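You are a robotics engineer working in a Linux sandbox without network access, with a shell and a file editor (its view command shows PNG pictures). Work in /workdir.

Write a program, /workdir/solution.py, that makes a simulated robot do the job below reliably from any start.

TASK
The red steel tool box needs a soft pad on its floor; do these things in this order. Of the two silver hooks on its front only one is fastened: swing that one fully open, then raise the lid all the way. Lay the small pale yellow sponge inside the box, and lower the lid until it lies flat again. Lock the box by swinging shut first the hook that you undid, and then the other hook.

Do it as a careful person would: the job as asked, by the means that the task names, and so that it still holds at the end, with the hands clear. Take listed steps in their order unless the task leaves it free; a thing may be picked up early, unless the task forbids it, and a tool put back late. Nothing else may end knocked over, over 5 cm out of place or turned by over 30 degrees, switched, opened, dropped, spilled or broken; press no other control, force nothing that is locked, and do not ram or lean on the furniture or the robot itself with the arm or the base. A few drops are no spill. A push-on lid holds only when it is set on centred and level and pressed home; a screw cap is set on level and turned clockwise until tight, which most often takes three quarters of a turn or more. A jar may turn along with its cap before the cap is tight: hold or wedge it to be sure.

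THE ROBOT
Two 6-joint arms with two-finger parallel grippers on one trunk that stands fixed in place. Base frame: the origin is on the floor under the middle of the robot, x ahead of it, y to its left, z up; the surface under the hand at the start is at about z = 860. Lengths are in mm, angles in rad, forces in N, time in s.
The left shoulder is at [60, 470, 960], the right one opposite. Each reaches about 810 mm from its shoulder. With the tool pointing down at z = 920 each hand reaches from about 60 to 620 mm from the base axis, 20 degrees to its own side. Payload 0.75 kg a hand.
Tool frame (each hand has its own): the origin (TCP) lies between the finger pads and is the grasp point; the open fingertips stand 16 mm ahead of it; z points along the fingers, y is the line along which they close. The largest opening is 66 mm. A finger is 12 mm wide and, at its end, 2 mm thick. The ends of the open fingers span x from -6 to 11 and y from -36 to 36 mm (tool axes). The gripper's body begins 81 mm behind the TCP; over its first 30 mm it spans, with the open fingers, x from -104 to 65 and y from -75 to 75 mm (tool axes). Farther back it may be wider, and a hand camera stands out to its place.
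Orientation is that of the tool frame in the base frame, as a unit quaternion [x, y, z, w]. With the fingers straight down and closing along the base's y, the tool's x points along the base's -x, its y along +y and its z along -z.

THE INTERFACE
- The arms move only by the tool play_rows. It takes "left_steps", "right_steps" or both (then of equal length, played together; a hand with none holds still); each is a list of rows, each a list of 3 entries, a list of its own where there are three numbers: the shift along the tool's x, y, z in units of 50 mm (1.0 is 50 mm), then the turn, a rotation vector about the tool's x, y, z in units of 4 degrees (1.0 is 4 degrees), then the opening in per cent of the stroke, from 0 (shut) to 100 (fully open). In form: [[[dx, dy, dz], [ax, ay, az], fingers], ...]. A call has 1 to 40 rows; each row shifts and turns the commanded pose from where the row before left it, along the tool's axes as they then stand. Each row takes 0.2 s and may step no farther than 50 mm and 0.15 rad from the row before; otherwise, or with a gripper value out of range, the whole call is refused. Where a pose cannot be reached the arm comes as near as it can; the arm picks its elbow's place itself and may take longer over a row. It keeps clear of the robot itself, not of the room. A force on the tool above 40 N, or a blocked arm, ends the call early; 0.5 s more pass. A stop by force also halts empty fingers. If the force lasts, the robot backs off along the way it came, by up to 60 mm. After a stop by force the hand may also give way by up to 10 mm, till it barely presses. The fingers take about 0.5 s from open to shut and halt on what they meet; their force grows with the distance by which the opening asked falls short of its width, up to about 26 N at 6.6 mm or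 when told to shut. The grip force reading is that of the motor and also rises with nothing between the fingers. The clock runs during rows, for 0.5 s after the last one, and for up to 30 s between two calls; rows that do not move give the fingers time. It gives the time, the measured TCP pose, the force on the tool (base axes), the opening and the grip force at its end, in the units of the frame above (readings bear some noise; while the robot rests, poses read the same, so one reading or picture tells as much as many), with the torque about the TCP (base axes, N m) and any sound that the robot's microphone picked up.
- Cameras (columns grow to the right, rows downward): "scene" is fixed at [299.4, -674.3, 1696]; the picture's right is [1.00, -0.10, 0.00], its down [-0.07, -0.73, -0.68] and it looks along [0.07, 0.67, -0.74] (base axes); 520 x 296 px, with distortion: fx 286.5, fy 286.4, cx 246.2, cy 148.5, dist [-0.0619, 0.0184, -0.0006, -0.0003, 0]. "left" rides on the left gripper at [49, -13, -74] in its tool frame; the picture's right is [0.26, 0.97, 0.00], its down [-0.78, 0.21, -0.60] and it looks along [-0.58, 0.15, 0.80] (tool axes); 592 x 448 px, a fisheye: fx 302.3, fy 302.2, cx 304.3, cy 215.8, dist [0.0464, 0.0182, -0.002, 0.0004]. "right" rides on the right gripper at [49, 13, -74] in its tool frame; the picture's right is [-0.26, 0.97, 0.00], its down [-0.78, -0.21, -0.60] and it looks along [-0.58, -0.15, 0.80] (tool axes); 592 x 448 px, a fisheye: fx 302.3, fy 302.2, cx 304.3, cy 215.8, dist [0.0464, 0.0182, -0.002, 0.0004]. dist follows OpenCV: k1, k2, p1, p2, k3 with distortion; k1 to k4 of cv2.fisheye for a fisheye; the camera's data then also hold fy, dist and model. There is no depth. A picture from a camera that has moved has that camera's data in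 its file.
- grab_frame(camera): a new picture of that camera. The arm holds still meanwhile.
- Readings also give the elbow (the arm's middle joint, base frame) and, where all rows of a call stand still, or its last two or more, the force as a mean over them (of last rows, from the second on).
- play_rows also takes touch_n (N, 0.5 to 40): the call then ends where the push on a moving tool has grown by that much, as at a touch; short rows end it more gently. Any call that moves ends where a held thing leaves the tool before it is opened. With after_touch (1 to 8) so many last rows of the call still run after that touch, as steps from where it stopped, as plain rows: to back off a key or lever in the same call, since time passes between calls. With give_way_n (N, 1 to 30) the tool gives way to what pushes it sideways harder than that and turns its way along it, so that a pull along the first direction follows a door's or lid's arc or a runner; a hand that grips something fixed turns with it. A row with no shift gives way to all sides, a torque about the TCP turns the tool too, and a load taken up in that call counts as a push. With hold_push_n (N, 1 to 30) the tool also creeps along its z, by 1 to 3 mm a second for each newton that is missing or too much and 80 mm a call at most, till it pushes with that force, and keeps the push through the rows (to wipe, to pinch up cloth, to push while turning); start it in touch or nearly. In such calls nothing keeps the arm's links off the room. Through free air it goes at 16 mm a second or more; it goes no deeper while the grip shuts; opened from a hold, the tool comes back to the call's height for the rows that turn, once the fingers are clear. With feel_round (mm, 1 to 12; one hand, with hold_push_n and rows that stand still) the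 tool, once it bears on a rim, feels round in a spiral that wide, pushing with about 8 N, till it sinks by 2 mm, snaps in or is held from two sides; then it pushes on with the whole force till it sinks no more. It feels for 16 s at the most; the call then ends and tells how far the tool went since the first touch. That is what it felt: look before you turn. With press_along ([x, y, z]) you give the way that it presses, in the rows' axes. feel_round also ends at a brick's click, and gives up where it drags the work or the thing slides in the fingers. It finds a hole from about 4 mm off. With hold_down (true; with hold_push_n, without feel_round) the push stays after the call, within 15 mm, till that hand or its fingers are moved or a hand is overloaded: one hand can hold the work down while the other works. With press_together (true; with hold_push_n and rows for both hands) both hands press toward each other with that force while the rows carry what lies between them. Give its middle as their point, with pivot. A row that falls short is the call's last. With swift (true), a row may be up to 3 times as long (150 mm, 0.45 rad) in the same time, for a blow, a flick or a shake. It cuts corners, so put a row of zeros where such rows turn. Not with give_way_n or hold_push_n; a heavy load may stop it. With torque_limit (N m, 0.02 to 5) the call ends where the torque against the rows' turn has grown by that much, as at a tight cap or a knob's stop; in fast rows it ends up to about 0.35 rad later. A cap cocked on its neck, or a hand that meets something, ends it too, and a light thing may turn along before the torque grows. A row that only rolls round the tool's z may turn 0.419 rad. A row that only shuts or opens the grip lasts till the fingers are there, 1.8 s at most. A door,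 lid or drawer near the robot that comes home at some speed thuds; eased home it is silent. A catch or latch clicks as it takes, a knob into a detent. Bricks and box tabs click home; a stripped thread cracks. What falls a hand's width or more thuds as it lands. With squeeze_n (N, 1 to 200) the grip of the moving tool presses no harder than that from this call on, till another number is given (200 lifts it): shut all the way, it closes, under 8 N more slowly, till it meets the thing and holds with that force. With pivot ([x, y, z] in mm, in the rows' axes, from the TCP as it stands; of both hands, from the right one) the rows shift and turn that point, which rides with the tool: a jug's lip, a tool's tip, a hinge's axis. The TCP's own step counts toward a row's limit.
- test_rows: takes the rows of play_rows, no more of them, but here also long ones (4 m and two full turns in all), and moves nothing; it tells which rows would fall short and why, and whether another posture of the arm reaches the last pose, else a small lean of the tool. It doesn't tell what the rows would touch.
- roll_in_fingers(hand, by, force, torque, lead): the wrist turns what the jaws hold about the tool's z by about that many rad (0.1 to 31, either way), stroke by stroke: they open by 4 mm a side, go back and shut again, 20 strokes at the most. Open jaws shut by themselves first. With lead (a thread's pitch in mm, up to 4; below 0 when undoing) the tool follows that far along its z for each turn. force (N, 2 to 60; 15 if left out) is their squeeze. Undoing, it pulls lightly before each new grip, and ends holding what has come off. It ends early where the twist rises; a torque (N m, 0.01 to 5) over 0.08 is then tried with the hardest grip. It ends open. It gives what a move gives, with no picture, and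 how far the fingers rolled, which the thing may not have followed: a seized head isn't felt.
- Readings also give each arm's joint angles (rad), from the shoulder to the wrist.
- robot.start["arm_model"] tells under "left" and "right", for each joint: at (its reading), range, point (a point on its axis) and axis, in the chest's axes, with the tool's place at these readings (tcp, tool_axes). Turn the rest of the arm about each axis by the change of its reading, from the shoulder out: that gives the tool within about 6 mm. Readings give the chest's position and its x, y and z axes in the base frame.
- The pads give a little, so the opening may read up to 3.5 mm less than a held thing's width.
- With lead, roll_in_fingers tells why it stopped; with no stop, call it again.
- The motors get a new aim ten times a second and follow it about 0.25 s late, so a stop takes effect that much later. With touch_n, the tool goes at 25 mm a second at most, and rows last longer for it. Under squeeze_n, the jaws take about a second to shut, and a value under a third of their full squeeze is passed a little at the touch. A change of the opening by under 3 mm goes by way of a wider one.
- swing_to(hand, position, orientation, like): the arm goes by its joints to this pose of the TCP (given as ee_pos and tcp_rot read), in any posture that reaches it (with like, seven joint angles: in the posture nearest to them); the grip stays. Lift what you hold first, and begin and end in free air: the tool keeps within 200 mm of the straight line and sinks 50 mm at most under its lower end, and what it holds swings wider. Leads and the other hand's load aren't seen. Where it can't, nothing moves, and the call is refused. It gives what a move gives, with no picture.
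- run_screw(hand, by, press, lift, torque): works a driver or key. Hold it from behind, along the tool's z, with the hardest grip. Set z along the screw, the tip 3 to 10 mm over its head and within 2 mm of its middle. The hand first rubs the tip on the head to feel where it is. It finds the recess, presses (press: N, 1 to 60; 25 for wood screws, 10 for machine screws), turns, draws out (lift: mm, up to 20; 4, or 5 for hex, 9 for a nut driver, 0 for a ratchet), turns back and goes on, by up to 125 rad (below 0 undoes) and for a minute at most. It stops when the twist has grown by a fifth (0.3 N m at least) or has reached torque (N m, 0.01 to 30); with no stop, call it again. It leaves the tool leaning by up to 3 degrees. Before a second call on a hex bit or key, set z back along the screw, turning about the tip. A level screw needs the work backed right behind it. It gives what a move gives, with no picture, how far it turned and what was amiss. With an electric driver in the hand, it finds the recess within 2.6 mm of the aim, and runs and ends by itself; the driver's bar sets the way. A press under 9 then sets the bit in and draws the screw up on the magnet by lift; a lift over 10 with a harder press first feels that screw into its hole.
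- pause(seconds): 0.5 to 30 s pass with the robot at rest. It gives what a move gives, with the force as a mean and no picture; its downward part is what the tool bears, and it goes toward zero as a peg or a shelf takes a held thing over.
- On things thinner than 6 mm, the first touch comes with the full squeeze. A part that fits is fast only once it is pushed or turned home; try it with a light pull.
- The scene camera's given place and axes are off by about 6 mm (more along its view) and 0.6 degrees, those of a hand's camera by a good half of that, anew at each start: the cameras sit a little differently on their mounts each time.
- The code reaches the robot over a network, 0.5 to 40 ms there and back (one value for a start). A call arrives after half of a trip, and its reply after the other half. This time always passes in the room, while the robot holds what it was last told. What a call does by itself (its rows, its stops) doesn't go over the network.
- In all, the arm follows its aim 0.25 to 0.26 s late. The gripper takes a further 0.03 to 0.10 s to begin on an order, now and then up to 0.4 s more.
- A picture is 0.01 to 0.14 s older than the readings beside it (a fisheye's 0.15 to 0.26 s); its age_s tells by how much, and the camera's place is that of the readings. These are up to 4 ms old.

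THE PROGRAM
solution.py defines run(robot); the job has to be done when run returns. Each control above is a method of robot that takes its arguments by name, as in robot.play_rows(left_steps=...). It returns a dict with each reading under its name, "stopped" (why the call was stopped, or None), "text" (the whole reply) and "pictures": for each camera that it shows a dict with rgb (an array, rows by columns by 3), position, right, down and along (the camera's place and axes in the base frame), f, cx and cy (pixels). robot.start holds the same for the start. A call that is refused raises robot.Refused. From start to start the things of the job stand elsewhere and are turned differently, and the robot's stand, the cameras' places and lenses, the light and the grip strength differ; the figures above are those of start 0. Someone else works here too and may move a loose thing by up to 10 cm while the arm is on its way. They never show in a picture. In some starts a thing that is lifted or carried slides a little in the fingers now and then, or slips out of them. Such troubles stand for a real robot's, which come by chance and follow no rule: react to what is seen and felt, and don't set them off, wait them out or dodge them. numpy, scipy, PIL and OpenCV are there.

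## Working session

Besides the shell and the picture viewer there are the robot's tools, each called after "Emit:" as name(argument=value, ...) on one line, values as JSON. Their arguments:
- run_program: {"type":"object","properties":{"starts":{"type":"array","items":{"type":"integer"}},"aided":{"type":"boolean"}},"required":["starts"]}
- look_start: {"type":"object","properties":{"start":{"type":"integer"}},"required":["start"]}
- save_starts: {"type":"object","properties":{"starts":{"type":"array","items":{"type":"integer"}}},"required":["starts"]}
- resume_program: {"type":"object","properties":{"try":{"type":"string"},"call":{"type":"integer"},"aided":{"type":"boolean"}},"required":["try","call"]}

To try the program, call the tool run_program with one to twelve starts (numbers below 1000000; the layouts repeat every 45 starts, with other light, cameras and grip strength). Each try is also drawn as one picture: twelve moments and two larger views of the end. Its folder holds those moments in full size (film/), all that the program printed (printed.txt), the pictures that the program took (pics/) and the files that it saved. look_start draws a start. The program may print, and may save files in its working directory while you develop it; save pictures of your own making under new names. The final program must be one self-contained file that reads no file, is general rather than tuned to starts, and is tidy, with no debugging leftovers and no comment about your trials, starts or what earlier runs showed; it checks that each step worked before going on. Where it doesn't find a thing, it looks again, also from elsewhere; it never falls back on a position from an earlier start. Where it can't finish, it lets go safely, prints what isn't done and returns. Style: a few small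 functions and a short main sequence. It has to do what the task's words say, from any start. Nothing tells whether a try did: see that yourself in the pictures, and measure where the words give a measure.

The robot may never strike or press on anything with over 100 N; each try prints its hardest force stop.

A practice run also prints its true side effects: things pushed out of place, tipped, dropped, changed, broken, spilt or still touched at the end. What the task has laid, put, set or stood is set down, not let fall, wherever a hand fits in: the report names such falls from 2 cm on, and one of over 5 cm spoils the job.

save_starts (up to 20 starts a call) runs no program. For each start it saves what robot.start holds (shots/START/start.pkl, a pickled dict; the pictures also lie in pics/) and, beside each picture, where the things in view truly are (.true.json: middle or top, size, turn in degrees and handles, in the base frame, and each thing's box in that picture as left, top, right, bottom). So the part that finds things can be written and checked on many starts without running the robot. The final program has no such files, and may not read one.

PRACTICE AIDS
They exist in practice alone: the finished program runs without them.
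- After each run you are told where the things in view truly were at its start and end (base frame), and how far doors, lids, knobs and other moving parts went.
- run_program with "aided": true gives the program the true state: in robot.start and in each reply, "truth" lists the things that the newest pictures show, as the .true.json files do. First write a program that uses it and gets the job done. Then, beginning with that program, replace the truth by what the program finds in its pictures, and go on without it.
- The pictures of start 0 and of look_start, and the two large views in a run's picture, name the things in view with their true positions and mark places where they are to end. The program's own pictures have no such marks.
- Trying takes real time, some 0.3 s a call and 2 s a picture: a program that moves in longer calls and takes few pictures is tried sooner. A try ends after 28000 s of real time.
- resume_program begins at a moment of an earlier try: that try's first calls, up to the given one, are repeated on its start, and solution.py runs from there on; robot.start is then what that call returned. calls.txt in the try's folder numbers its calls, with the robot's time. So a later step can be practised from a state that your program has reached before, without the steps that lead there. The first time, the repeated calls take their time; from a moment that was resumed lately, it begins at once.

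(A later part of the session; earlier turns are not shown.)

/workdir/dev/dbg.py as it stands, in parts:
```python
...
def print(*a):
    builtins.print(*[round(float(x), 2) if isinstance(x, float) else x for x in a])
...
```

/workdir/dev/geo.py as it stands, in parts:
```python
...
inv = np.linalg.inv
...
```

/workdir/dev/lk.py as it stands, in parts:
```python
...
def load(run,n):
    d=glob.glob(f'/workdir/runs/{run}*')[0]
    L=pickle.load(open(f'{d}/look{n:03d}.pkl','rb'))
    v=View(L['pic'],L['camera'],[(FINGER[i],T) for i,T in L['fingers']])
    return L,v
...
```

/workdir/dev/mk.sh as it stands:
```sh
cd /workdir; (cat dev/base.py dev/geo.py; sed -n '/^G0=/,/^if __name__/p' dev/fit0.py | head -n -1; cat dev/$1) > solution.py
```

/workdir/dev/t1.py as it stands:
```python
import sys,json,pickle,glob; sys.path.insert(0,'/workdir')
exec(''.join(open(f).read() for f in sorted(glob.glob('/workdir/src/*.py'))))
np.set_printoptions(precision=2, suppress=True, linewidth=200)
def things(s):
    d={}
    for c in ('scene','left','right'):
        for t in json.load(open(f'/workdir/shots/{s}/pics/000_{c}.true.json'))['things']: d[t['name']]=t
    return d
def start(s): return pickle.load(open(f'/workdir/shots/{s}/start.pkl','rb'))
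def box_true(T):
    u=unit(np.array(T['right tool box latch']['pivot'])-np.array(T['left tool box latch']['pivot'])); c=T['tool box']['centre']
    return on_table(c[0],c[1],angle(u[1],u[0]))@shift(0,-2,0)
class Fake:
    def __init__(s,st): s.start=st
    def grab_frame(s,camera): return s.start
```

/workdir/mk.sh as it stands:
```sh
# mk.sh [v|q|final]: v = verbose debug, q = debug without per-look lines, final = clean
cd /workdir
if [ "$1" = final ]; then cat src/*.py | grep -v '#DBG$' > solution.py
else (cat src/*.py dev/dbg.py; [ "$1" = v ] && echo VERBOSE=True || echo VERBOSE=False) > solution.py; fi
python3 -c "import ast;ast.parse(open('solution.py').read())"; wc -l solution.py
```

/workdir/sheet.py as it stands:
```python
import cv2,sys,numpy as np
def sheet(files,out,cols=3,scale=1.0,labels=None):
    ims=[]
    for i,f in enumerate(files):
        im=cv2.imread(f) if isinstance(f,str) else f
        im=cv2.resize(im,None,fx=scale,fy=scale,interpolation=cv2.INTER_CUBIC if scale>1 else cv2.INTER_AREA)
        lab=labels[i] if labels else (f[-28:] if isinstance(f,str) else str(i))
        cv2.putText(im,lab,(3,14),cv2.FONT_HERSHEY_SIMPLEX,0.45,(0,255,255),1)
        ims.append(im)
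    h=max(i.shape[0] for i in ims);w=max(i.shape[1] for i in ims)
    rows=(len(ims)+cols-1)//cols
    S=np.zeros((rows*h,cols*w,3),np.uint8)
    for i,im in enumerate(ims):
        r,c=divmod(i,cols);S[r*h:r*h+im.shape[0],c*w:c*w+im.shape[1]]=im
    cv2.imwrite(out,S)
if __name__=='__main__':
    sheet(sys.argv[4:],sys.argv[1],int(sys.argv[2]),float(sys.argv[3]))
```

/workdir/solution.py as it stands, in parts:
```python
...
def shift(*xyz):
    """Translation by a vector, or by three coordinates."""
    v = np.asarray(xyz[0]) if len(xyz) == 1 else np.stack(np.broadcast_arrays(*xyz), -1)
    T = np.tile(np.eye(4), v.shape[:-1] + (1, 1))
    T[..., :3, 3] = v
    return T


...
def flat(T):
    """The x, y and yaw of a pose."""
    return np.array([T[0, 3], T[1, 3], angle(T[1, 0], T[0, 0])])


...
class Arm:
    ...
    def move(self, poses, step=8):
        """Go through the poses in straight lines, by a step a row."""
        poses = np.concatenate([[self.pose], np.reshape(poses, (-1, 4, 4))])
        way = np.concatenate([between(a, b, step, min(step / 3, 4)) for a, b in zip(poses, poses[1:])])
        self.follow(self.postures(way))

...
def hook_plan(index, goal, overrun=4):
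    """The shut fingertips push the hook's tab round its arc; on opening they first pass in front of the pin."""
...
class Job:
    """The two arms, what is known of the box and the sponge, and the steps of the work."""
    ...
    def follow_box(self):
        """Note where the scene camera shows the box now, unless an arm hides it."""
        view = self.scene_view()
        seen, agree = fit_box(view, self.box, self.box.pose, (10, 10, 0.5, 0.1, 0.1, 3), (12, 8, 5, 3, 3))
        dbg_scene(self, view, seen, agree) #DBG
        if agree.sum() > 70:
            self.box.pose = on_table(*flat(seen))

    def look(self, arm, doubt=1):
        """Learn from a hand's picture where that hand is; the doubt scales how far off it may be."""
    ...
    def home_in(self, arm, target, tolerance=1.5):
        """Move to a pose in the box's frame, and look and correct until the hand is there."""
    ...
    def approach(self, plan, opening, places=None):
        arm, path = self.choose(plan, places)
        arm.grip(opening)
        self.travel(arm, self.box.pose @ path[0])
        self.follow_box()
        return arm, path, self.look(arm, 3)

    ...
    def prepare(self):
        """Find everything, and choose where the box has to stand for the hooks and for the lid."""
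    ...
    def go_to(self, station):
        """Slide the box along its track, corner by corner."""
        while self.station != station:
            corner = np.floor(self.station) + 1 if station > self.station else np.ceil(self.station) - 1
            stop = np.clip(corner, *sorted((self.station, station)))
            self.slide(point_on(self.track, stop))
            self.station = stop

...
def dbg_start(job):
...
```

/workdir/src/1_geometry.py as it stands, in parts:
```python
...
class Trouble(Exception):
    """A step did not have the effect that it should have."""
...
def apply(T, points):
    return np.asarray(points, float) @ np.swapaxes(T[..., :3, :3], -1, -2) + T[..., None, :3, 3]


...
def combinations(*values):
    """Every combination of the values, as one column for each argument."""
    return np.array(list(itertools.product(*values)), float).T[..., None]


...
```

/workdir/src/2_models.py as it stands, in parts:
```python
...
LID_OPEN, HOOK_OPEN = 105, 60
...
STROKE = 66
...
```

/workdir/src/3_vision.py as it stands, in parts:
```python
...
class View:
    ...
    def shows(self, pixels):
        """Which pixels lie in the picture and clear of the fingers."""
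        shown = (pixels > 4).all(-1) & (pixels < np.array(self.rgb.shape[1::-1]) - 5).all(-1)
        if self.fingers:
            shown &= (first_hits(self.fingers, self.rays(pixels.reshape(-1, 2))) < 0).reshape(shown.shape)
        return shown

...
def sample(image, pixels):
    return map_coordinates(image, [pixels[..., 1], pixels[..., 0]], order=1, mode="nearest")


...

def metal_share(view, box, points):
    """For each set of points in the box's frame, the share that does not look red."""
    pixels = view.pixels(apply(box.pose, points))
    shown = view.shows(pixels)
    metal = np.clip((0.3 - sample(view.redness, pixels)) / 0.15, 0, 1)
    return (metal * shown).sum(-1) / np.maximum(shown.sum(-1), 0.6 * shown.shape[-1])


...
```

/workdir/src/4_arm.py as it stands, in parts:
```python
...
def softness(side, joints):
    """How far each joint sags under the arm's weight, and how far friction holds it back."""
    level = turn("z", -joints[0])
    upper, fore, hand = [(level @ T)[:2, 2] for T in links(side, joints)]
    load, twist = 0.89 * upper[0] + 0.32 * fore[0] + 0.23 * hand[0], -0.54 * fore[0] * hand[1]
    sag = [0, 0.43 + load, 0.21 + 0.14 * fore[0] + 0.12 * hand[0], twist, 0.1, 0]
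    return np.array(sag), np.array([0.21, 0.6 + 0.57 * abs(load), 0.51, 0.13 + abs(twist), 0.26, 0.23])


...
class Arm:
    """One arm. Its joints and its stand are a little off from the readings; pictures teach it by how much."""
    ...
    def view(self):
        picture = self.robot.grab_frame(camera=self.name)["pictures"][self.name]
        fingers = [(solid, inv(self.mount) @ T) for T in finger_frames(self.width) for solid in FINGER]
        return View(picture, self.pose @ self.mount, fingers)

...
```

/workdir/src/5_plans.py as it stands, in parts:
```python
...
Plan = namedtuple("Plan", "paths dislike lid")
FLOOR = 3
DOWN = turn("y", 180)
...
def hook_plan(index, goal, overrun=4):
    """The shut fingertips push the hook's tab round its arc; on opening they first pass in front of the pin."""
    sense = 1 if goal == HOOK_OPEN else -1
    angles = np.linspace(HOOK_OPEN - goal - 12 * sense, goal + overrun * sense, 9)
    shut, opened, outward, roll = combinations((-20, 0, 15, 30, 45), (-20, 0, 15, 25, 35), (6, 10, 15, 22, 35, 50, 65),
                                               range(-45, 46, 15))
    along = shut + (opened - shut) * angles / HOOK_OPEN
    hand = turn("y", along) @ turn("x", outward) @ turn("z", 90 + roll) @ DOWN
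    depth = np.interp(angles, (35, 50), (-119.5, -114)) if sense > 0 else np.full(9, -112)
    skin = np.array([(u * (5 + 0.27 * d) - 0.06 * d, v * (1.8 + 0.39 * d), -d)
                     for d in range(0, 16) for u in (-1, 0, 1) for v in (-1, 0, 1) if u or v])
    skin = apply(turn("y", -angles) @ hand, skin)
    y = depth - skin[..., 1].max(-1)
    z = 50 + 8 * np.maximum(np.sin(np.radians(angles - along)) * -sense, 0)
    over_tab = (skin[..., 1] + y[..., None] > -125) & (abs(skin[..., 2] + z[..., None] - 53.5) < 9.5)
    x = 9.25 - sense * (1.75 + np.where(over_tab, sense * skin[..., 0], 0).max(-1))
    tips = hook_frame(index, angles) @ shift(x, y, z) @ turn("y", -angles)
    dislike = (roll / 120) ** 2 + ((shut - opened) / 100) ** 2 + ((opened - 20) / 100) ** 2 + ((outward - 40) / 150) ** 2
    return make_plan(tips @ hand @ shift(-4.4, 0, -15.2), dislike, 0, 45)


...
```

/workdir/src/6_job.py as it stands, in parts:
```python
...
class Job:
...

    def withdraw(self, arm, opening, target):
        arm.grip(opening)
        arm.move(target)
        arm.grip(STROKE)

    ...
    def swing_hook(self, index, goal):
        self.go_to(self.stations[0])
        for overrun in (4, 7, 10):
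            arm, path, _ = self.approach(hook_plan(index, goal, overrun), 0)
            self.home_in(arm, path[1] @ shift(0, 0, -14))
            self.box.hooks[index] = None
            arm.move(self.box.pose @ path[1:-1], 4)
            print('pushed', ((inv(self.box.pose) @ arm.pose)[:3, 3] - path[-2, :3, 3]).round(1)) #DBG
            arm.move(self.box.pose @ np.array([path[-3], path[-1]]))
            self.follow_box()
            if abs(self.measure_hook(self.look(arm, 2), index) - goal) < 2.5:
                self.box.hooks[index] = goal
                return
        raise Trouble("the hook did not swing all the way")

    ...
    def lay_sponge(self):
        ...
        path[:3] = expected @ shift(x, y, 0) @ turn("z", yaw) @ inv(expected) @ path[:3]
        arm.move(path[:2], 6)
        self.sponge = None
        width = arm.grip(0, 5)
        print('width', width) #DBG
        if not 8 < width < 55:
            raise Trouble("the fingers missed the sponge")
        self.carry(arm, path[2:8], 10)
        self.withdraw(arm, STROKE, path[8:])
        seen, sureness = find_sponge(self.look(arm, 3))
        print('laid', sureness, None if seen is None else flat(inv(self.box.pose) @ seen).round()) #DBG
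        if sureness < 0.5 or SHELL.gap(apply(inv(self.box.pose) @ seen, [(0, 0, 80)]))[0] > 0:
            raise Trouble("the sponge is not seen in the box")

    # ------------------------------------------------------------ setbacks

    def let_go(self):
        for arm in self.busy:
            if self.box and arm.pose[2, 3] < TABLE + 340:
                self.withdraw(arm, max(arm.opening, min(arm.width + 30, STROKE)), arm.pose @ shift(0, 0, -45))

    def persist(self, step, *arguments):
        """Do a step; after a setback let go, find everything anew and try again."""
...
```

```bash
cd /workdir && cut -c1-110 runs/012_start13/printed.txt | head -105; python3 - <<'EOF'
import pickle,numpy as np
np.set_printoptions(precision=2,suppress=True,linewidth=200)
for f in pickle.load(open('runs/012_start13/follows.pkl','rb'))[:60]:
    print(f['side'],round(f['clock']),f['rows'],'d',(f['want']-f['start']).round(1),'h',f['heading'].round(1),'err',f['got']-f['want'])
EOF
```

```text
mount left [ 47.6 -14.9 -72.9] 0.98
mount right [ 52.   11.7 -73.7] 0.97
== prepare ()
survey 0.99 0 [448.6 152.3 104.6] 0.98
  look0 l 296/296 [-0.6 14.9  4.1] [ 0.8 -2.8  0.9] left=0.0 lid=-0.0 right=60.0
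  look1 r 251/251 [10.  11.8  3.3] [-0.3  2.4 -2.4] left=0.0 lid=-0.0 right=60.0
front 0.0 0.17
sponge 0.94 [ 344. -169.  100.]
edge [(201, 0.45), (195, 1.57), (189, 0.96), (180, 0.36), (174, 0.52), (168, 0.22), (162, 0.13)]
track 193.03 [[449.0, 152.0, -75.0], [449.0, 152.0, -75.0], [298.0, 152.0, -75.0], [278.0, 310.0, -75.0]] 0.37
== fastened_hook ()
plan 1 0.04 506.0 [ 0.34  0.32 -0.88] [ 0.34  0.32 -0.88]
  scene1 341/357 [-0.  -0.1  0.1] [-7.5  1.3]
  look2 l 141/158 [-1.5  1.4 -6.6] [ 0.2 -0.2 -0.4] left=0.0 lid=-0.0 right=60.0
  look3 l 107/132 [-0.6  0.1  0.3] [-0.1 -0.1 -0. ] left=0.0 lid=-0.0 right=60.0
   off [-0.9 -0.1 -0. ]
pinch 7.1 [-0.  -0.  -2.7]
carried 7.0 [ 2.9  2.2 -2.8]
  scene2 278/287 [-1.5  1.8 -0.4] [-8.6  0.3]
slid [ -38. -146.   -0.] offset 0 got [ -39.7 -143.7   -0.4]
plan 1 0.0 421.0 [-0.21  0.57 -0.79] [-0.21  0.57 -0.79]
  scene3 287/287 [-0.   0.1 -0. ] [-8.5  0.3]
  look4 l 93/118 [-1.7 -3.1 -0.1] [-0.  -1.5 -0.6] left=0.0 lid=-0.0 right=60.0
hook 0 0.62
== swing_hook (0, 60)
plan 1 0.0 421.0 [-0.21  0.57 -0.79] [-0.21  0.57 -0.79]
  scene4 276/276 [-0.   0.1 -0. ] [-8.5  0.4]
  look5 l 91/101 [ 0.1  0.2 -0.1] [ 0.   0.1 -0. ] left=0.0 lid=-0.0 right=60.0
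  look6 l 70/74 [-0.2 -0.2  0.6] [-0.1 -0.1  0. ] left=0.0 lid=-0.0 right=60.0
   off [ 1.4  1.1 -0.4]
  look7 l 73/75 [ 0.4 -0.6  0.5] [-0.1 -0.  -0.1] left=0.0 lid=-0.0 right=60.0
   off [ 0.8 -0.  -1.2]
pushed [2.8 1.2 2. ]
  scene5 287/287 [14.1  2.7  1.9] [-8.4  0.4]
  look8 l 116/125 [ 1.   1.2 -2.1] [ 0.  -0.4 -0.3] left=49.3 lid=-0.0 right=60.0
hook 0 51.14
plan 1 0.0 439.0 [-0.21  0.57 -0.79] [-0.21  0.57 -0.79]
  scene6 286/286 [ 0.1  0.  -0. ] [-8.4  0.3]
  look9 l 112/115 [-1.3 -0.3  0.6] [0.1 0.5 0.3] left=49.3 lid=-0.0 right=60.0
  look10 l 74/77 [ 0.2 -0.4  0.9] [-0.   0.  -0.1] left=49.3 lid=-0.0 right=60.0
   off [ 1.4  1.2 -0.5]
  look11 l 75/79 [ 0.2 -0.3 -0.1] [-0.1 -0.1  0.1] left=49.3 lid=-0.0 right=60.0
   off [-0.3  0.1 -1.2]
pushed [2.1 1.5 1.4]
  scene7 301/301 [15.6  2.9  2. ] [-8.2  0.1]
  look12 l 114/123 [ 1.5  1.  -1.8] [-0.2 -0.5 -0.5] left=50.8 lid=-0.0 right=60.0
hook 0 53.24
plan 1 0.0 459.0 [-0.21  0.57 -0.79] [-0.21  0.57 -0.79]
  scene8 299/299 [-0.  0. -0.] [-8.2  0.1]
  look13 l 115/115 [-1.8 -0.1  1. ] [0.2 0.6 0.4] left=50.8 lid=-0.0 right=60.0
  look14 l 74/76 [ 0.3 -0.1  0.5] [-0.   0.  -0.1] left=50.8 lid=-0.0 right=60.0
   off [ 1.6  1.6 -0.5]
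  look15 l 75/76 [-0.2 -0.2 -0.2] [-0.  -0.1  0. ] left=50.8 lid=-0.0 right=60.0
   off [-0.   0.5 -2.1]
  look16 l 74/77 [ 0.3 -0.2  0.1] [-0. -0. -0.] left=50.8 lid=-0.0 right=60.0
   off [ 1.3 -0.2 -0.4]
pushed [1.4 3.1 0.5]
  scene9 308/310 [16.5  3.6  2.1] [-7.7  0.6]
  look17 l 112/123 [ 2.   1.2 -1.5] [-0.1 -0.5 -0.2] left=54.8 lid=-0.0 right=60.0
hook 0 56.91
swing_hook: the hook did not swing all the way
survey 0.96 0 [321.2 112.2 -69.7] 0.99
  look18 l 142/142 [-1.4  0.8  3. ] [-1.2  1.7  0.3] left=54.8 lid=-0.0 right=60.0
  look19 r 335/343 [ 3.3 -1.7  1.8] [-0.9 -0.3 -0.2] left=54.8 lid=-0.0 right=60.0
sponge 0.94 [ 344. -170.  -79.]
== swing_hook (0, 60)
plan 1 0.0 482.0 [-0.21  0.57 -0.79] [-0.21  0.57 -0.79]
  scene10 305/306 [ 0.1  0.1 -0.1] [-7.7  0.2]
  look20 l 102/104 [ 0.  -0.5  0.8] [-0.7 -0.6 -0.3] left=54.8 lid=-0.0 right=60.0
  look21 l 71/74 [-0.1 -0.1  0.2] [-0.3 -0.2 -0.1] left=54.8 lid=-0.0 right=60.0
   off [ 0.3 -0.1 -2.2]
  look22 l 72/73 [ 1.2 -1.1  0.2] [-0.2 -0.3 -0. ] left=54.8 lid=-0.0 right=60.0
   off [ 2.  -0.2 -3.1]
  look23 l 68/74 [-0.3 -0.5  0.5] [-0.  0. -0.] left=54.8 lid=-0.0 right=60.0
   off [ 1.8  0.7 -1.5]
pushed [1.9 1.2 0.5]
  scene11 342/342 [13.9  3.   1.8] [-7.   1.2]
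  look24 l 115/126 [ 1.3  1.9 -2. ] [-0.2 -0.5 -0.2] left=54.9 lid=-0.0 right=60.0
hook 0 56.22
plan 1 0.0 499.0 [-0.21  0.57 -0.79] [-0.21  0.57 -0.79]
  scene12 333/334 [ 0.2 -0.1  0. ] [-7.1  0.9]
  look25 l 114/118 [-2.1  0.   0.8] [0.4 0.7 0.5] left=54.9 lid=-0.0 right=60.0
  look26 l 67/75 [-0.2 -0.3  0.7] [-0.1 -0.  -0.1] left=54.9 lid=-0.0 right=60.0
   off [ 1.3  0.7 -0.5]
  look27 l 69/78 [ 0.1  0.1 -0.2] [ 0.  -0.1 -0. ] left=54.9 lid=-0.0 right=60.0
   off [-0.4  0.7 -1.7]
  look28 l 72/79 [ 0.  -0.2 -0.1] [-0.1  0.1  0. ] left=54.9 lid=-0.0 right=60.0
   off [0.8 0.  0.3]
pushed [0.6 2.1 8.2]
  scene13 341/342 [-0.1  0.2 -0. ] [-7.   1.1]
  look29 l 130/144 [ 1.   0.4 -0.5] [-0.   0.1  0. ] left=60.0 lid=-0.0 right=60.0
hook 0 59.72
== swing_lid (105,)
plan 1 0.0 486.0 [ 0.    0.87 -0.5 ] [ 0.    0.87 -0.5 ]
  scene14 334/335 [ 0.1 -0.2 -0. ] [-7.1  0.9]
  look30 l 138/141 [-1.5  0.5 -0.8] [ 0.5 -0.1  0.1] left=60.0 lid=-0.0 right=60.0
  look31 l 83/91 [-0.3  0.4  0.7] [ 0.2  0.4 -0. ] left=60.0 lid=-0.0 right=60.0
   off [1.2 1.  0.4]
  look32 l 73/81 [-0.4  0.7 -0.5] [ 0.1 -0.  -0.2] left=60.0 lid=-0.0 right=60.0
   off [-1.2  0.9 -1.2]
  look33 l 81/92 [ 0.2 -0.1  0.3] [ 0.1  0.1 -0.1] left=60.0 lid=-0.0 right=60.0
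   off [ 1.7 -0.   1.4]
pinch 11.8 [1.2 1.2 0.1]
carried 11.9 [-0.1  2.1  0.4]
  scene15 361/393 [-0.2  0.2 -0.1] [-8.   1.2]
1 7 29 d [ 16.1 -36.   21.3 -11.9 -12.   54.4] h [ 1. -1.  1. -1. -1.  1.] err [-1.03 -0.39  0.09  0.57 -0.25 -0.74]
-1 12 18 d [ 20.5 -19.5  -7.7  12.    0.6 -17.8] h [ 1. -1. -1.  1.  1. -1.] err [ 0.19 -0.43 -0.51  0.16  0.4  -0.26]
1 25 28 d [-19.6  46.5  -7.4  17.8 -37.6  20.8] h [-1.  1. -1.  1. -1.  1.] err [-0.07 -0.15 -0.24  0.31 -0.35  0.2 ]
1 29 10 d [ 0.1  2.6  1.2 -0.3 -3.3 -0.1] h [ 0.7  1.   1.  -1.  -1.  -0.4] err [-0.06 -0.28  0.56  0.19 -0.57 -0.17]
1 32 11 d [ 0.3  2.8  0.8 -0.4 -3.3  0.2] h [ 1.  1.  1. -1. -1.  1.] err [ 0.03 -0.04  0.26  0.02 -0.37 -0.19]
1 38 22 d [-17.6 -19.4  23.6   9.2  -1.7 -20.3] h [ 1.  1. -1. -1. -1.  1.] err [ 0.37  0.39 -0.01  0.32  0.24  0.06]
1 44 13 d [-2.7 -5.  -5.4 -0.3 10.  -0. ] h [-1. -1. -1. -1.  1.  0.] err [-0.15  0.17 -0.2  -0.27  0.06 -0.05]
1 55 39 d [ -34.8    3.    14.2   15.7   31.9 -121.2] h [-1.  1.  1.  1.  1. -1.] err [-0.25  0.04  0.19  0.53  0.22 -0.18]
1 64 36 d [ 0.5 -0.9  0.5  0.1 -1.6  0.3] h [ 1.  1.  1.  1. -1.  1.] err [ 0.23  0.3   0.18  0.59 -0.46  0.46]
1 66 10 d [ 2.6 -1.3  5.7  0.1 -5.1 -0.4] h [ 1. -1.  1.  1. -1. -1.] err [ 0.11  0.27  0.02  0.36 -0.33 -0.14]
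1 68 6 d [-0.  -0.3  0.  -0.4  0.1  0.1] h [ 0.7 -1.   1.  -1.   0.5  0.4] err [ 0.16  0.28  0.09 -0.02 -0.19  0.01]
1 75 33 d [ 4.7 12.2 -5.3  1.6 -8.5  0.2] h [ 1.   1.  -0.1  1.  -1.  -1. ] err [ 0.09 -0.12 -0.29  0.44 -0.3  -0.1 ]
1 78 13 d [-3.8  0.5 -7.4 -1.7  8.4  0.9] h [-1.  1. -1. -1.  1.  1.] err [ 0.09  0.14 -0.24 -0.07 -0.03  0.31]
1 87 36 d [-3.  -8.6  3.2 -1.1  6.6 -1.7] h [-1.  1.  1. -1.  1. -1.] err [-0.25 -0.36  0.28 -0.24 -0.04  0.05]
1 90 11 d [ 3.1 -0.1  5.3  0.8 -5.2 -0.2] h [ 1.  -0.4  1.   1.  -1.  -1. ] err [ 0.25  0.19  0.12  0.25 -0.42  0.14]
1 92 6 d [-0.2 -0.2  0.1 -0.2  0.2 -0.1] h [-1. -1.  1. -1.  1. -1.] err [ 0.19  0.16  0.05 -0.19  0.02  0.05]
1 99 33 d [ 4.5 12.4 -5.9  1.7 -8.1  0.3] h [ 1.   1.   0.5  1.  -1.  -1. ] err [ 0.17 -0.04 -0.23  0.35 -0.21 -0.22]
1 102 13 d [-3.6  0.6 -7.7 -1.4  8.2  1.2] h [-1.  1. -1. -1.  1.  1.] err [ 0.    0.04 -0.12 -0.06 -0.11  0.12]
1 110 35 d [-2.7 -8.5  3.3 -1.1  6.3 -1.4] h [-1.  1.  1. -1.  1. -1.] err [-0.19  0.    0.3  -0.33 -0.06 -0.02]
1 113 11 d [ 2.9 -0.4  5.3  0.7 -5.  -0.4] h [ 1. -1.  1.  1. -1. -1.] err [ 0.25 -0.    0.16  0.22 -0.53  0.12]
1 115 6 d [-0.3 -0.  -0.  -0.2  0.4 -0.1] h [-1.  -1.   0.9 -1.   1.  -1. ] err [ 0.18  0.04  0.28 -0.08 -0.43 -0.04]
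1 117 6 d [-0.1 -0.1 -0.3  0.1  0.4  0. ] h [-1.  -1.  -1.  -0.   1.  -0.6] err [ 0.07  0.07 -0.06 -0.04 -0.23  0.05]
1 124 33 d [ 4.4 12.5 -6.3  1.5 -7.3  0.5] h [ 1.  1.  1.  1. -1. -1.] err [ 0.38 -0.06  0.01  0.38 -0.37  0.31]
1 127 12 d [-3.6  0.8 -8.2 -1.3  8.4  0.8] h [-1.  1. -1. -1.  1.  1.] err [ 0.1   0.1  -0.06 -0.14 -0.1   0.12]
1 131 11 d [-2.9  2.  -9.7 -0.2  8.1  1.4] h [-1.   1.  -1.  -0.8  1.   1. ] err [ 0.29  0.1  -0.18 -0.3  -0.09  0.6 ]
1 143 7 d [ 74.5 -50.3  -0.8 -43.6   2.  121.9] h [ 1. -1. -1. -1.  1.  1.] err [ 0.54  0.16 -0.43 -0.41  0.4   0.19]
1 156 8 d [ -74.7   41.4   13.2   43.5   -2.4 -125.9] h [-1.  1.  1.  1. -1. -1.] err [-0.1  -0.15  0.32  0.4  -0.55 -0.07]
1 159 11 d [ 2.5 -1.7  6.7 -0.4 -6.  -0.3] h [ 1. -1.  1. -1. -1. -1.] err [ 0.13  0.24  0.13 -0.21 -0.31 -0.07]
1 161 6 d [-0.  -0.4  0.   0.1 -0.   0.2] h [ 0.5 -1.   1.  -0.3 -1.   1. ] err [ 0.31  0.35  0.16 -0.19 -0.43 -0.15]
1 163 6 d [-0.2 -0.8  0.3  0.1  0.   0.1] h [-1. -1.  1.  1. -1.  1.] err [ 0.24  0.41 -0.09  0.14 -0.35  0.36]
1 170 33 d [ 4.1 11.5 -7.2  1.2 -5.7  0.9] h [ 1.  1. -1.  1. -1. -1.] err [ 0.11  0.03 -0.16  0.3  -0.28 -0.29]
1 173 13 d [-3.1  1.1 -8.6 -0.9  8.3  1.6] h [-1.  1. -1. -1.  1.  1.] err [ 0.15  0.09 -0.18 -0.23 -0.01  0.19]
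1 181 32 d [-2.7 -8.5  5.  -1.   4.7 -2.3] h [-1.  1.  1. -1.  1. -1.] err [-0.22 -0.2   0.25 -0.48  0.09 -0.08]
1 184 11 d [ 2.5 -0.2  5.4  0.8 -4.9 -0.6] h [ 1.  -0.9  1.   1.  -1.  -1. ] err [ 0.2   0.18 -0.03  0.1  -0.36 -0.09]
1 186 6 d [-0.1 -0.2  0.2 -0.1  0.1  0.2] h [-0.8 -1.   1.  -0.3  0.6  1. ] err [ 0.05 -0.1   0.41  0.01 -0.35  0.1 ]
1 187 6 d [-0.1  0.  -0.3  0.1  0.3 -0.2] h [-1.  -1.  -1.   0.4  1.  -1. ] err [ 0.16 -0.02 -0.18 -0.14 -0.1   0.08]
1 195 33 d [ 4.1 12.1 -7.8  1.4 -5.5  1.5] h [ 1.   1.  -1.   0.8 -1.  -1. ] err [ 0.09 -0.82 -0.37  0.57  0.44  0.19]
1 198 12 d [-2.9  2.3 -8.9 -1.   7.7  1.3] h [-1.  1. -1. -1.  1.  1.] err [-0.01  0.04 -0.17 -0.26  0.03  0.28]
1 207 34 d [-15.3 -10.1  21.7  19.5   1.1 -24.1] h [-1.  1.  1.  1.  1. -1.] err [-0.23 -0.28  0.21  0.63  0.21  0.07]
1 211 10 d [ 3.  -0.6  3.7  0.8 -4.  -0.9] h [ 1. -1.  1.  1. -1. -1.] err [ 0.13  0.11 -0.07  0.21 -0.26  0.12]
1 213 6 d [-0.2  0.2 -0.1 -0.2  0.4  0.1] h [-1.   1.   0.  -1.   1.   0.4] err [ 0.18 -0.1  -0.02 -0.53 -0.06  0.26]
1 214 6 d [-0.3  0.1 -0.1  0.7  0.1 -0.2] h [-1.   1.  -0.6  1.   1.  -1. ] err [ 0.07  0.1  -0.33  0.2   0.05  0.29]
1 217 11 d [ 3.1 -0.9  4.6  1.1 -4.4 -0.9] h [ 1. -1.  1.  1. -1. -1.] err [ 0.21  0.18 -0.1   0.34 -0.28  0.16]
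1 232 22 d [ 47.2  -9.5 -23.8   5.5 -21.1  52.9] h [ 1.  1. -1. -1. -1.  1.] err [ 0.29 -0.07 -0.25 -0.51  0.28  0.23]
1 236 12 d [-7.8 -1.9 -2.8  2.   9.  -0.3] h [-1. -1. -1.  1.  1. -1.] err [ 0.27  0.14 -0.1   0.28 -0.19  0.18]
1 244 30 d [ 36.5 -34.1   0.3 -71.4  24.8  93. ] h [ 1. -1.  1. -1.  1.  1.] err [ 0.89 -0.16  0.31 -0.56  0.25  0.48]
-1 256 11 d [  4.5  46.1  31.6  26.3 -52.1 -80.3] h [ 1.  1.  1.  1. -1. -1.] err [ 0.18  0.11  0.33  0.2  -0.55 -0.09]
-1 260 18 d [ 7.   8.   1.   5.8 -9.9 -3.6] h [ 1.   1.   0.8  1.  -1.  -1. ] err [-0.1   0.05  0.04  0.22 -0.09  0.13]
-1 278 22 d [ 24.2  20.6 -36.1 -23.6 -12.1  61.4] h [ 1.  1.  1.  1. -1. -1.] err [-0.11 -0.51  0.08  0.34 -0.36 -0.58]
-1 285 25 d [ -2.  -12.3  -8.3  -7.3  20.5   9.2] h [-1. -1. -1. -1.  1.  1.] err [-0.13  0.1  -0.09 -0.22  0.16  0.11]
-1 288 11 d [-1.5 -5.1  0.8 -0.   4.5 -0.1] h [-1. -1.  1. -1.  1.  0.] err [-0.13  0.09  0.29 -0.18  0.01  0.07]
-1 296 38 d [-32.9 -56.5  11.4  -5.5  48.5  13.1] h [-1. -1.  1. -1.  1.  1.] err [-0.48 -0.41  0.37 -0.05 -0.16 -0.41]
-1 307 5 d [ 34.2  63.1   3.   12.8 -70.4 -23.5] h [ 1.  1.  1.  1. -1. -1.] err [ 0.17  0.2   0.31  0.51 -0.24 -0.43]
-1 312 22 d [  1.2  14.9 -15.1   4.1   3.2  -9.1] h [ 1.   1.  -1.   0.7 -1.   1. ] err [-0.11  0.3  -0.39  0.52  0.24  0.13]
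-1 325 40 d [ 1.6 -5.6  9.5 -5.2 -7.5 11.1] h [ 1.  1.  1.  1. -1. -1.] err [-0.03  0.21 -0.01 -0.25 -0.2   0.42]
-1 332 26 d [ -1.4 -13.4  -7.8  -7.3  20.3   9. ] h [-1. -1. -1. -1.  1.  1.] err [-0.05  0.51 -0.65 -0.43  0.41  0.3 ]
-1 335 11 d [-1.4 -5.3  1.1  0.   4.5 -0.1] h [-1.  -1.   1.  -0.8  1.  -0.3] err [-0.05  0.39 -0.23 -0.19 -0.01 -0.07]
-1 343 38 d [-32.6 -56.   10.7  -5.8  50.5  14.5] h [-1. -1.  1. -1.  1.  1.] err [ 1.2  -0.1  -0.1  -0.93 -0.12  1.38]
1 351 36 d [-27.7  62.   -2.5  -9.  -43.   48.3] h [-1.  1. -1. -1. -1.  1.] err [-0.23 -0.11 -0.73 -0.42 -0.27  0.1 ]
1 356 23 d [-2.9 11.8 -6.5 -1.4 -0.5 10. ] h [-1.  1.  1. -1. -1.  1.] err [ 0.1  -0.12  0.01 -0.48 -0.02 -0.01]
```

```bash
cd /workdir && cat > dev/x1.py <<'EOF'
def run(robot):
    job = Job(robot); dbg_start(job)
    job.prepare(); job.go_to(job.stations[0])
    arm, path, _ = job.approach(hook_plan(0, 60), 0)
    for out in (13, 11, 9.5, 8, 6.5, 5, 3.5, 2, 0.5, -1):
        p = shift(0, -out, 0) @ path
        job.home_in(arm, p[1] @ shift(0, 0, -14), 3)
        job.home_in(arm, p[1], 1.0)
        arm.move(job.box.pose @ p[2], 3); a = ((inv(job.box.pose) @ arm.pose) - p[2])[:3, 3].round(1)
        arm.move(job.box.pose @ p[3:5], 3); b = ((inv(job.box.pose) @ arm.pose) - p[4])[:3, 3].round(1)
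        before = job.box.pose; job.follow_box()
        job.box.hooks[0] = None
        job.look(arm, 2)
        t = {t['name']: t for t in job.robot.last['truth']}
        print('OUT', out, a, b, ((inv(job.box.pose) @ arm.pose) - p[4])[:3, 3].round(1), 'box', flat(inv(before) @ job.box.pose).round(1), 'hook', t['left tool box latch']['now'])
        job.box.hooks[0] = t['left tool box latch']['now']
        arm.move(job.box.pose @ p[4] @ shift(0, 0, -25))
        arm.move(job.box.pose @ p[1] @ shift(0, 0, -25))
EOF
bash mk.sh q; cat dev/x1.py >> solution.py
```

```text
1070 solution.py
```

Emit:
run_program(starts=[13], aided=true)

```text
start 13: the program ran to its end; ended at 235 s after 156 calls; force stops 0; side effects: toolbox was pushed out of place; picture: runs/013_start13/film.png
truly, at the start (base frame, mm): left tool box latch middle [321.0, 235.0, 974.0], turned to 0.0 degrees (shut 0.0, open 60.0); tool box lid middle [454.0, 151.0, 1017.0], turned to -0.0 degrees (shut 0.0, open 105.0); waxing sponge middle [350.0, -170.0, 874.0]; tool box middle [456.0, 151.0, 922.0], turned -75.0 degrees; right tool box latch middle [387.0, -19.0, 955.0], turned to 60.0 degrees (shut 0.0, open 60.0); drill direction switch middle [509.0, -429.0, 1024.0], slid to 5.0 (shut -5.0, open 5.0); cordless drill middle [514.0, -429.0, 998.0], turned 82.0 degrees; drill trigger middle [517.0, -407.0, 1015.0], slid to -0.0 (shut 0.0, open 8.0); drill chuck middle [528.0, -331.0, 1058.0], turned to 0.0 degrees (shut 0.0, open 360.0); drill battery middle [514.0, -424.0, 884.0], turned 82.0 degrees; drill battery release latch middle [522.0, -368.0, 886.0], turned to -0.0 degrees (shut 0.0, open 14.0); ball-peen hammer middle [532.0, -698.0, 873.0], turned 86.0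 degrees
truly, at the end (base frame, mm): left tool box latch middle [181.0, 202.0, 971.0], turned to 18.7 degrees (shut 0.0, open 60.0); tool box lid middle [315.0, 133.0, 1017.0], turned to -0.0 degrees (shut 0.0, open 105.0); waxing sponge middle [350.0, -170.0, 874.0]; tool box middle [317.0, 134.0, 922.0], turned -73.0 degrees; right tool box latch middle [257.0, -40.0, 955.0], turned to 60.0 degrees (shut 0.0, open 60.0); drill chuck middle [528.0, -331.0, 1058.0], turned to 0.0 degrees (shut 0.0, open 360.0); drill direction switch middle [509.0, -429.0, 1024.0], slid to 5.0 (shut -5.0, open 5.0); drill trigger middle [517.0, -407.0, 1015.0], slid to -0.0 (shut 0.0, open 8.0); cordless drill middle [514.0, -429.0, 998.0], turned 82.0 degrees
truly, parts that move: left tool box latch turns from 0 (shut) to 60 (open) degrees: 0 at the start, 0 to 18.7 on the way, 18.7 at the end; tool box lid turns from 0 (shut) to 105 (open) degrees: -0 at the start, -0 to -0 on the way, -0 at the end; right tool box latch turns from 0 (shut) to 60 (open) degrees: 60 at the start, 60 to 60 on the way, 60 at the end; drill direction switch slides from -5 (shut) to 5 (open) mm: 5 at the start, 5 to 5 on the way, 5 at the end; drill trigger slides from 0 (shut) to 8 (open) mm: -0 at the start, -0 to -0 on the way, -0 at the end; drill chuck turns from 0 (shut) to 360 (open) degrees: 0 at the start, 0 to 0 on the way, 0 at the end; drill battery release latch turns from 0 (shut) to 14 (open) degrees: -0 at the start, -0 to -0 on the way, -0 at the end
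mount left [ 47.6 -14.9 -72.9] 0.98
mount right [ 52.   11.7 -73.7] 0.97
survey 0.99 0 [448.6 152.3 104.6] 0.98
front 0.0 0.17
sponge 0.94 [ 344. -170.  100.]
edge [(201, 0.44), (195, 1.53), (189, 0.97), (180, 0.41), (174, 0.51), (168, 0.26), (162, 0.14)]
track 193.02 [[449.0, 152.0, -75.0], [449.0, 152.0, -75.0], [298.0, 152.0, -75.0], [278.0, 310.0, -75.0]] 0.37 [2.0, 2.0]
plan 1 0.04 506.0 [ 0.34  0.32 -0.88] [ 0.34  0.32 -0.88]
   off [-0.9  0.4 -0. ]
pinch 7.4 [-0.1  0.4 -2.1]
carried 7.3 [ 2.7  2.  -1.8]
slid [ -38. -146.   -0.] offset 0 got [ -39.5 -143.4   -0.1]
plan 1 0.0 423.0 [-0.21  0.57 -0.79] [-0.21  0.57 -0.79]
   off [-0.6 -0.1 -0.6]
   off [ 1.2  1.  -0.6]
   off [-0.7  0.7 -1.5]
   off [ 0.4 -0.1  0.1]
OUT 13 [0.4 1.6 0.2] [1.4 1.4 0.6] [ 1.8  1.9 -0.7] box [ 0.  0. -0.] hook 0.0
   off [0.1 0.5 0.2]
   off [ 0.   1.2 -1.4]
   off [-0.7  0.3 -1.5]
   off [-0.1 -0.4 -0.5]
OUT 11 [-1.5  2.2  0.6] [0.8 1.3 0.5] [ 0.8  2.6 -1.3] box [-0.  0. -0.] hook 0.0
   off [0.4 0.1 0.4]
   off [-0.4  1.5 -0.4]
   off [-0.4  0.3 -1.1]
   off [ 0.  -0.5 -0.6]
OUT 9.5 [-1.   0.3  0.3] [0.6 1.1 0. ] [ 0.7  1.8 -0.6] box [-0. -0. -0.] hook 1.4
   off [-0.2  0.6 -0.4]
   off [-0.1  0.6 -0.5]
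OUT 8 [ 0.2  0.1 -0.5] [ 0.5  0.4 -0.1] [ 0.5  1.2 -1.2] box [0. 0. 0.] hook 12.0
   off [ 0.4  0.4 -0.6]
   off [ 0.1  1.5 -0.3]
   off [ 0.9 -0.1  0.2]
OUT 6.5 [-0.   2.1  0.3] [ 0.3  0.8 -0.8] [-0.8  2.7 -2.5] box [ 0. -0. -0.] hook 16.0
   off [ 0.5  0.9 -0.9]
   off [-0.3  0.9 -1.1]
   off [-0.2  0.8 -1.6]
   off [-0.1 -0.2 -1.1]
OUT 5 [0.9 1.6 0.8] [0.7 2.  0.3] [ 0.8  3.  -0.9] box [-0.1  0.  -0. ] hook 16.8
   off [-0.3  1.4 -0.6]
   off [ 0.9  2.1 -0.6]
   off [-0.   0.6 -0.9]
   off [ 0.3 -0.3  1.1]
OUT 3.5 [-0.   2.3  0.4] [ 1.6  2.6 -0.2] [ 0.9  4.5 -3. ] box [ 0.1 -0.   0. ] hook 18.5
   off [-0.2  2.1 -0.5]
   off [0.8 2.7 0.1]
   off [ 0.3  0.6 -1.2]
   off [0.3 0.2 0.1]
OUT 2 [0.2 2.3 0.5] [0.8 2.  0.3] [ 0.4  3.9 -1.5] box [-0. -0.  0.] hook 18.6
   off [-0.9  2.   0.2]
   off [-0.4  2.  -1.4]
   off [ 0.6  0.3 -0.1]
OUT 0.5 [0.5 1.5 0.3] [1.  2.9 0.7] [1.2 3.3 0.3] box [ 0. -0. -0.] hook 18.6
   off [-0.7  2.  -0.3]
   off [ 0.9  3.  -0.4]
   off [-0.1  0.5 -2.1]
   off [ 0.1 -0.4  0.1]
OUT -1 [-3.4  2.7  0.6] [-2.6  3.4  6.1] [-25.2   3.5   5.6] box [17.8  5.1  2.1] hook 18.7
```

```bash
cd /workdir
cat > dev/fo.py <<'EOF'
exec(open('/workdir/dev/t1.py').read())
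def recs(pat): return [f for d in sorted(glob.glob(f'/workdir/runs/{pat}*')) for f in pickle.load(open(d+'/follows.pkl','rb'))]
if __name__=='__main__':
  for pat in sys.argv[1:]:
    F=recs(pat)
    for side in (1,-1):
        S=[f for f in F if f['side']==side]
        if len(S)<6: continue
        for lo,hi in ((0.5,2),(2,15),(15,999)):
            o=[]
            for j in range(6):
                R=[f for f in S if lo<abs(f['want']-f['start'])[j]<=hi and abs(f['heading'][j])>0.95]
                if len(R)<4: o.append('   -   '); continue
                A=np.array([[1,f['heading'][j]] for f in R]); e=np.array([(f['got']-f['want'])[j] for f in R])
                x=np.linalg.solve(A.T@A+0.1*np.eye(2),A.T@e); o.append(f'{x[0]:+.2f}{x[1]:+.2f}h~{(e-A@x).std():.2f}({len(R)})')
            print(pat,side,lo,*o)
EOF
python3 dev/fo.py 012 013; python3 dev/lk.py 012 35 38 41 44
```

```text
012 1 0.5 +0.07+0.13h~0.05(5) +0.19-0.06h~0.10(12)    -    +0.01+0.26h~0.12(22) +0.13+0.16h~0.22(6) +0.13+0.12h~0.15(15)
012 1 2 +0.09+0.08h~0.13(27) +0.08-0.19h~0.21(21) -0.12+0.14h~0.21(33) +0.04+0.01h~0.33(9) -0.12+0.12h~0.23(31) -0.09+0.06h~0.12(6)
012 1 15 -0.08+0.11h~0.47(13) +0.02+0.05h~0.24(11) -0.15+0.12h~0.27(7) -0.01+0.47h~0.11(6) +0.06+0.18h~0.22(10) -0.14+0.23h~0.36(13)
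012 -1 0.5 -0.08+0.01h~0.04(6)    -       -       -       -       -   
012 -1 2    -    +0.23-0.04h~0.15(7) -0.13+0.28h~0.22(7) -0.12+0.28h~0.30(8) -0.05+0.05h~0.18(6) +0.28+0.02h~0.50(7)
012 -1 15 +0.22-0.14h~0.54(5) -0.19+0.12h~0.25(6)    -       -    -0.16+0.23h~0.21(6) -0.17+0.17h~0.18(4)
013 1 0.5 +0.11+0.04h~0.16(47) -0.08-0.09h~0.17(15) +0.35-0.02h~0.10(14) +0.18+0.21h~0.10(25) -0.31+0.01h~0.23(29) +0.08+0.03h~0.19(18)
013 1 2 +0.02-0.02h~0.16(10) -0.10-0.11h~0.19(30) +0.27+0.10h~0.17(52)    -    -0.31+0.04h~0.22(26)    -   
013 1 15 -0.27-0.15h~0.49(4)    -       -       -       -    -0.18+0.02h~0.32(4)
```

View /tmp/a.png

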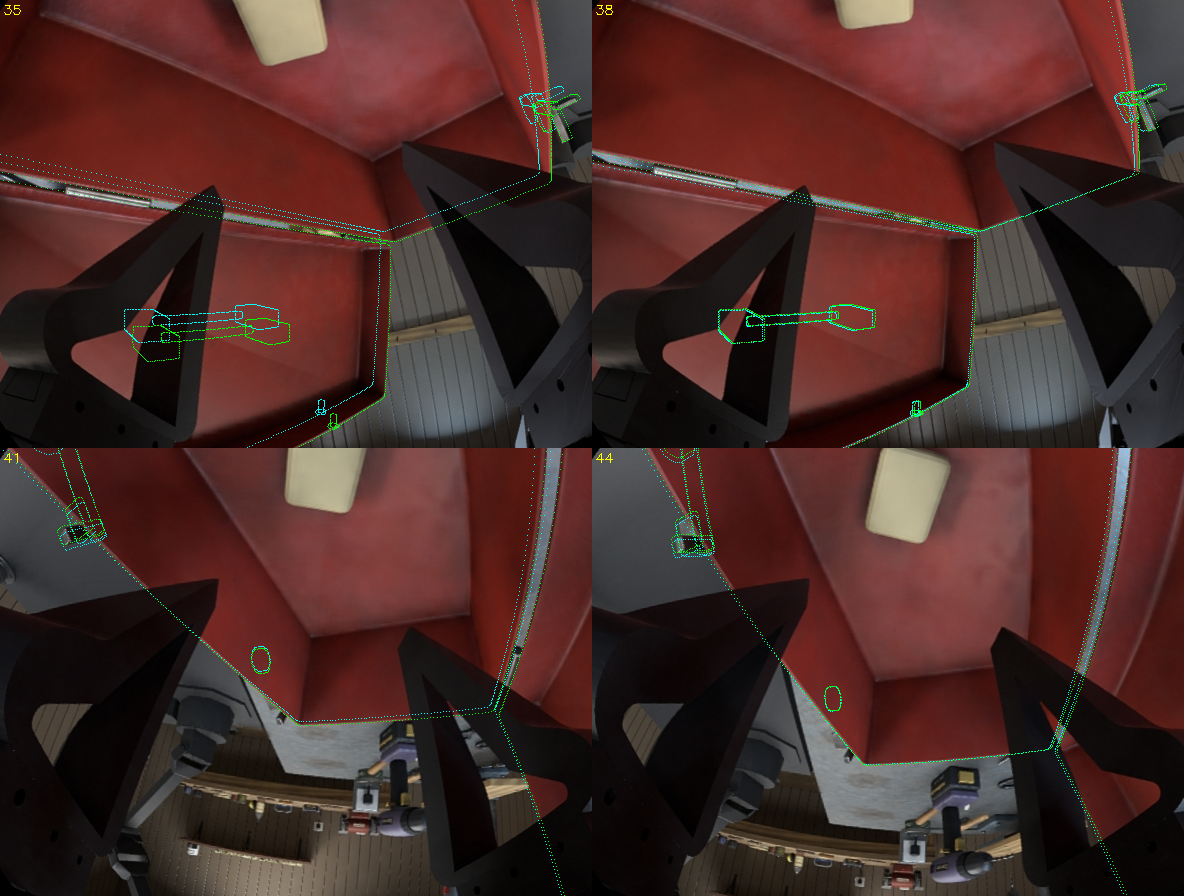

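```bash
cd /workdir && python3 - <<'EOF'
p='src/5_plans.py'; s=open(p).read()
s=s.replace("FLOOR = 3","FLOOR = 4")
s=s.replace("angles = np.linspace(HOOK_OPEN - goal - 12 * sense, goal + overrun * sense, 9)","angles = np.linspace(-25 if sense > 0 else HOOK_OPEN + 14, goal + overrun * sense, 10)")
s=s.replace("(-119.5, -114)) if sense > 0 else np.full(9, -112)","(-120.5, -114)) if sense > 0 else np.full(10, -112)")
s=s.replace("(u * (5 + 0.27 * d) - 0.06 * d, v * (1.8 + 0.39 * d), -d)","(u * (7 + 0.27 * d) - 0.06 * d, v * (2.8 + 0.39 * d), -d)")
s=s.replace("along = shut + (opened - shut) * angles / HOOK_OPEN","along = shut + (opened - shut) * np.clip(angles / HOOK_OPEN, 0, 1)")
open(p,'w').write(s)
p='src/4_arm.py'; s=open(p).read()
s=s.replace("twist, 0.1, 0]","twist, -0.03, 0]").replace("[0.21, 0.6 + 0.57 * abs(load), 0.51, 0.13 + abs(twist), 0.26, 0.23]","[0.16, 0.65 + 0.6 * abs(load), 0.4, 0.1 + 0.5 * abs(twist), 0.15, 0.15]")
open(p,'w').write(s)
p='src/3_vision.py'; s=open(p).read()
s=s.replace('''def metal_share(''','''def yellow_area(view, box):
    """The area of the box's floor that looks yellow, in square mm."""
    floor = combinations(range(-190, 191, 5), range(-90, 91, 5), [20])[..., 0].T
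    pixels = view.pixels(apply(box.pose, floor))
    return 25 * (view.shows(pixels) & (sample(view.yellowness, pixels) > 0.07)).sum()


def metal_share(''')
open(p,'w').write(s)
p='src/6_job.py'; s=open(p).read()
s=s.replace('''            self.home_in(arm, path[1] @ shift(0, 0, -14))
            self.box.hooks[index] = None
            arm.move(self.box.pose @ path[1:-1], 4)
''','''            self.home_in(arm, path[1] @ shift(0, 0, -14), 3)
            self.box.hooks[index] = None
            self.sweep(arm, path[1:-1])
''')
s=s.replace('''    def withdraw(''','''    def sweep(self, arm, path):
        """Go along the box's front pose by pose, making up for the drift toward it or away from it."""
        drift = 0
        for target in path:
            arm.move(self.box.pose @ shift(0, -drift, 0) @ target, 4)
            drift = np.clip(drift + 0.7 * (inv(self.box.pose) @ arm.pose - target)[1, 3], -4, 4)
            SW.append(round((inv(self.box.pose) @ arm.pose - target)[1, 3], 1)) #DBG
        print('sweep', *SW); SW.clear() #DBG

    def withdraw(''')
a=s.index("        self.withdraw(arm, STROKE, path[8:])"); b=s.index("    # ------------------------------------------------------------ setbacks")
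s=s[:a]+'''        self.withdraw(arm, STROKE, path[8])
        area = yellow_area(arm.view(), self.box)
        arm.move(path[9:])
        print('laid', area) #DBG
        if area < 1200:
            raise Trouble("the sponge is not seen in the box")

'''+s[b:]
open(p,'w').write(s)
open('dev/dbg.py','a').write('SW = []\n')
EOF
bash mk.sh q
```

```text
1088 solution.py
```

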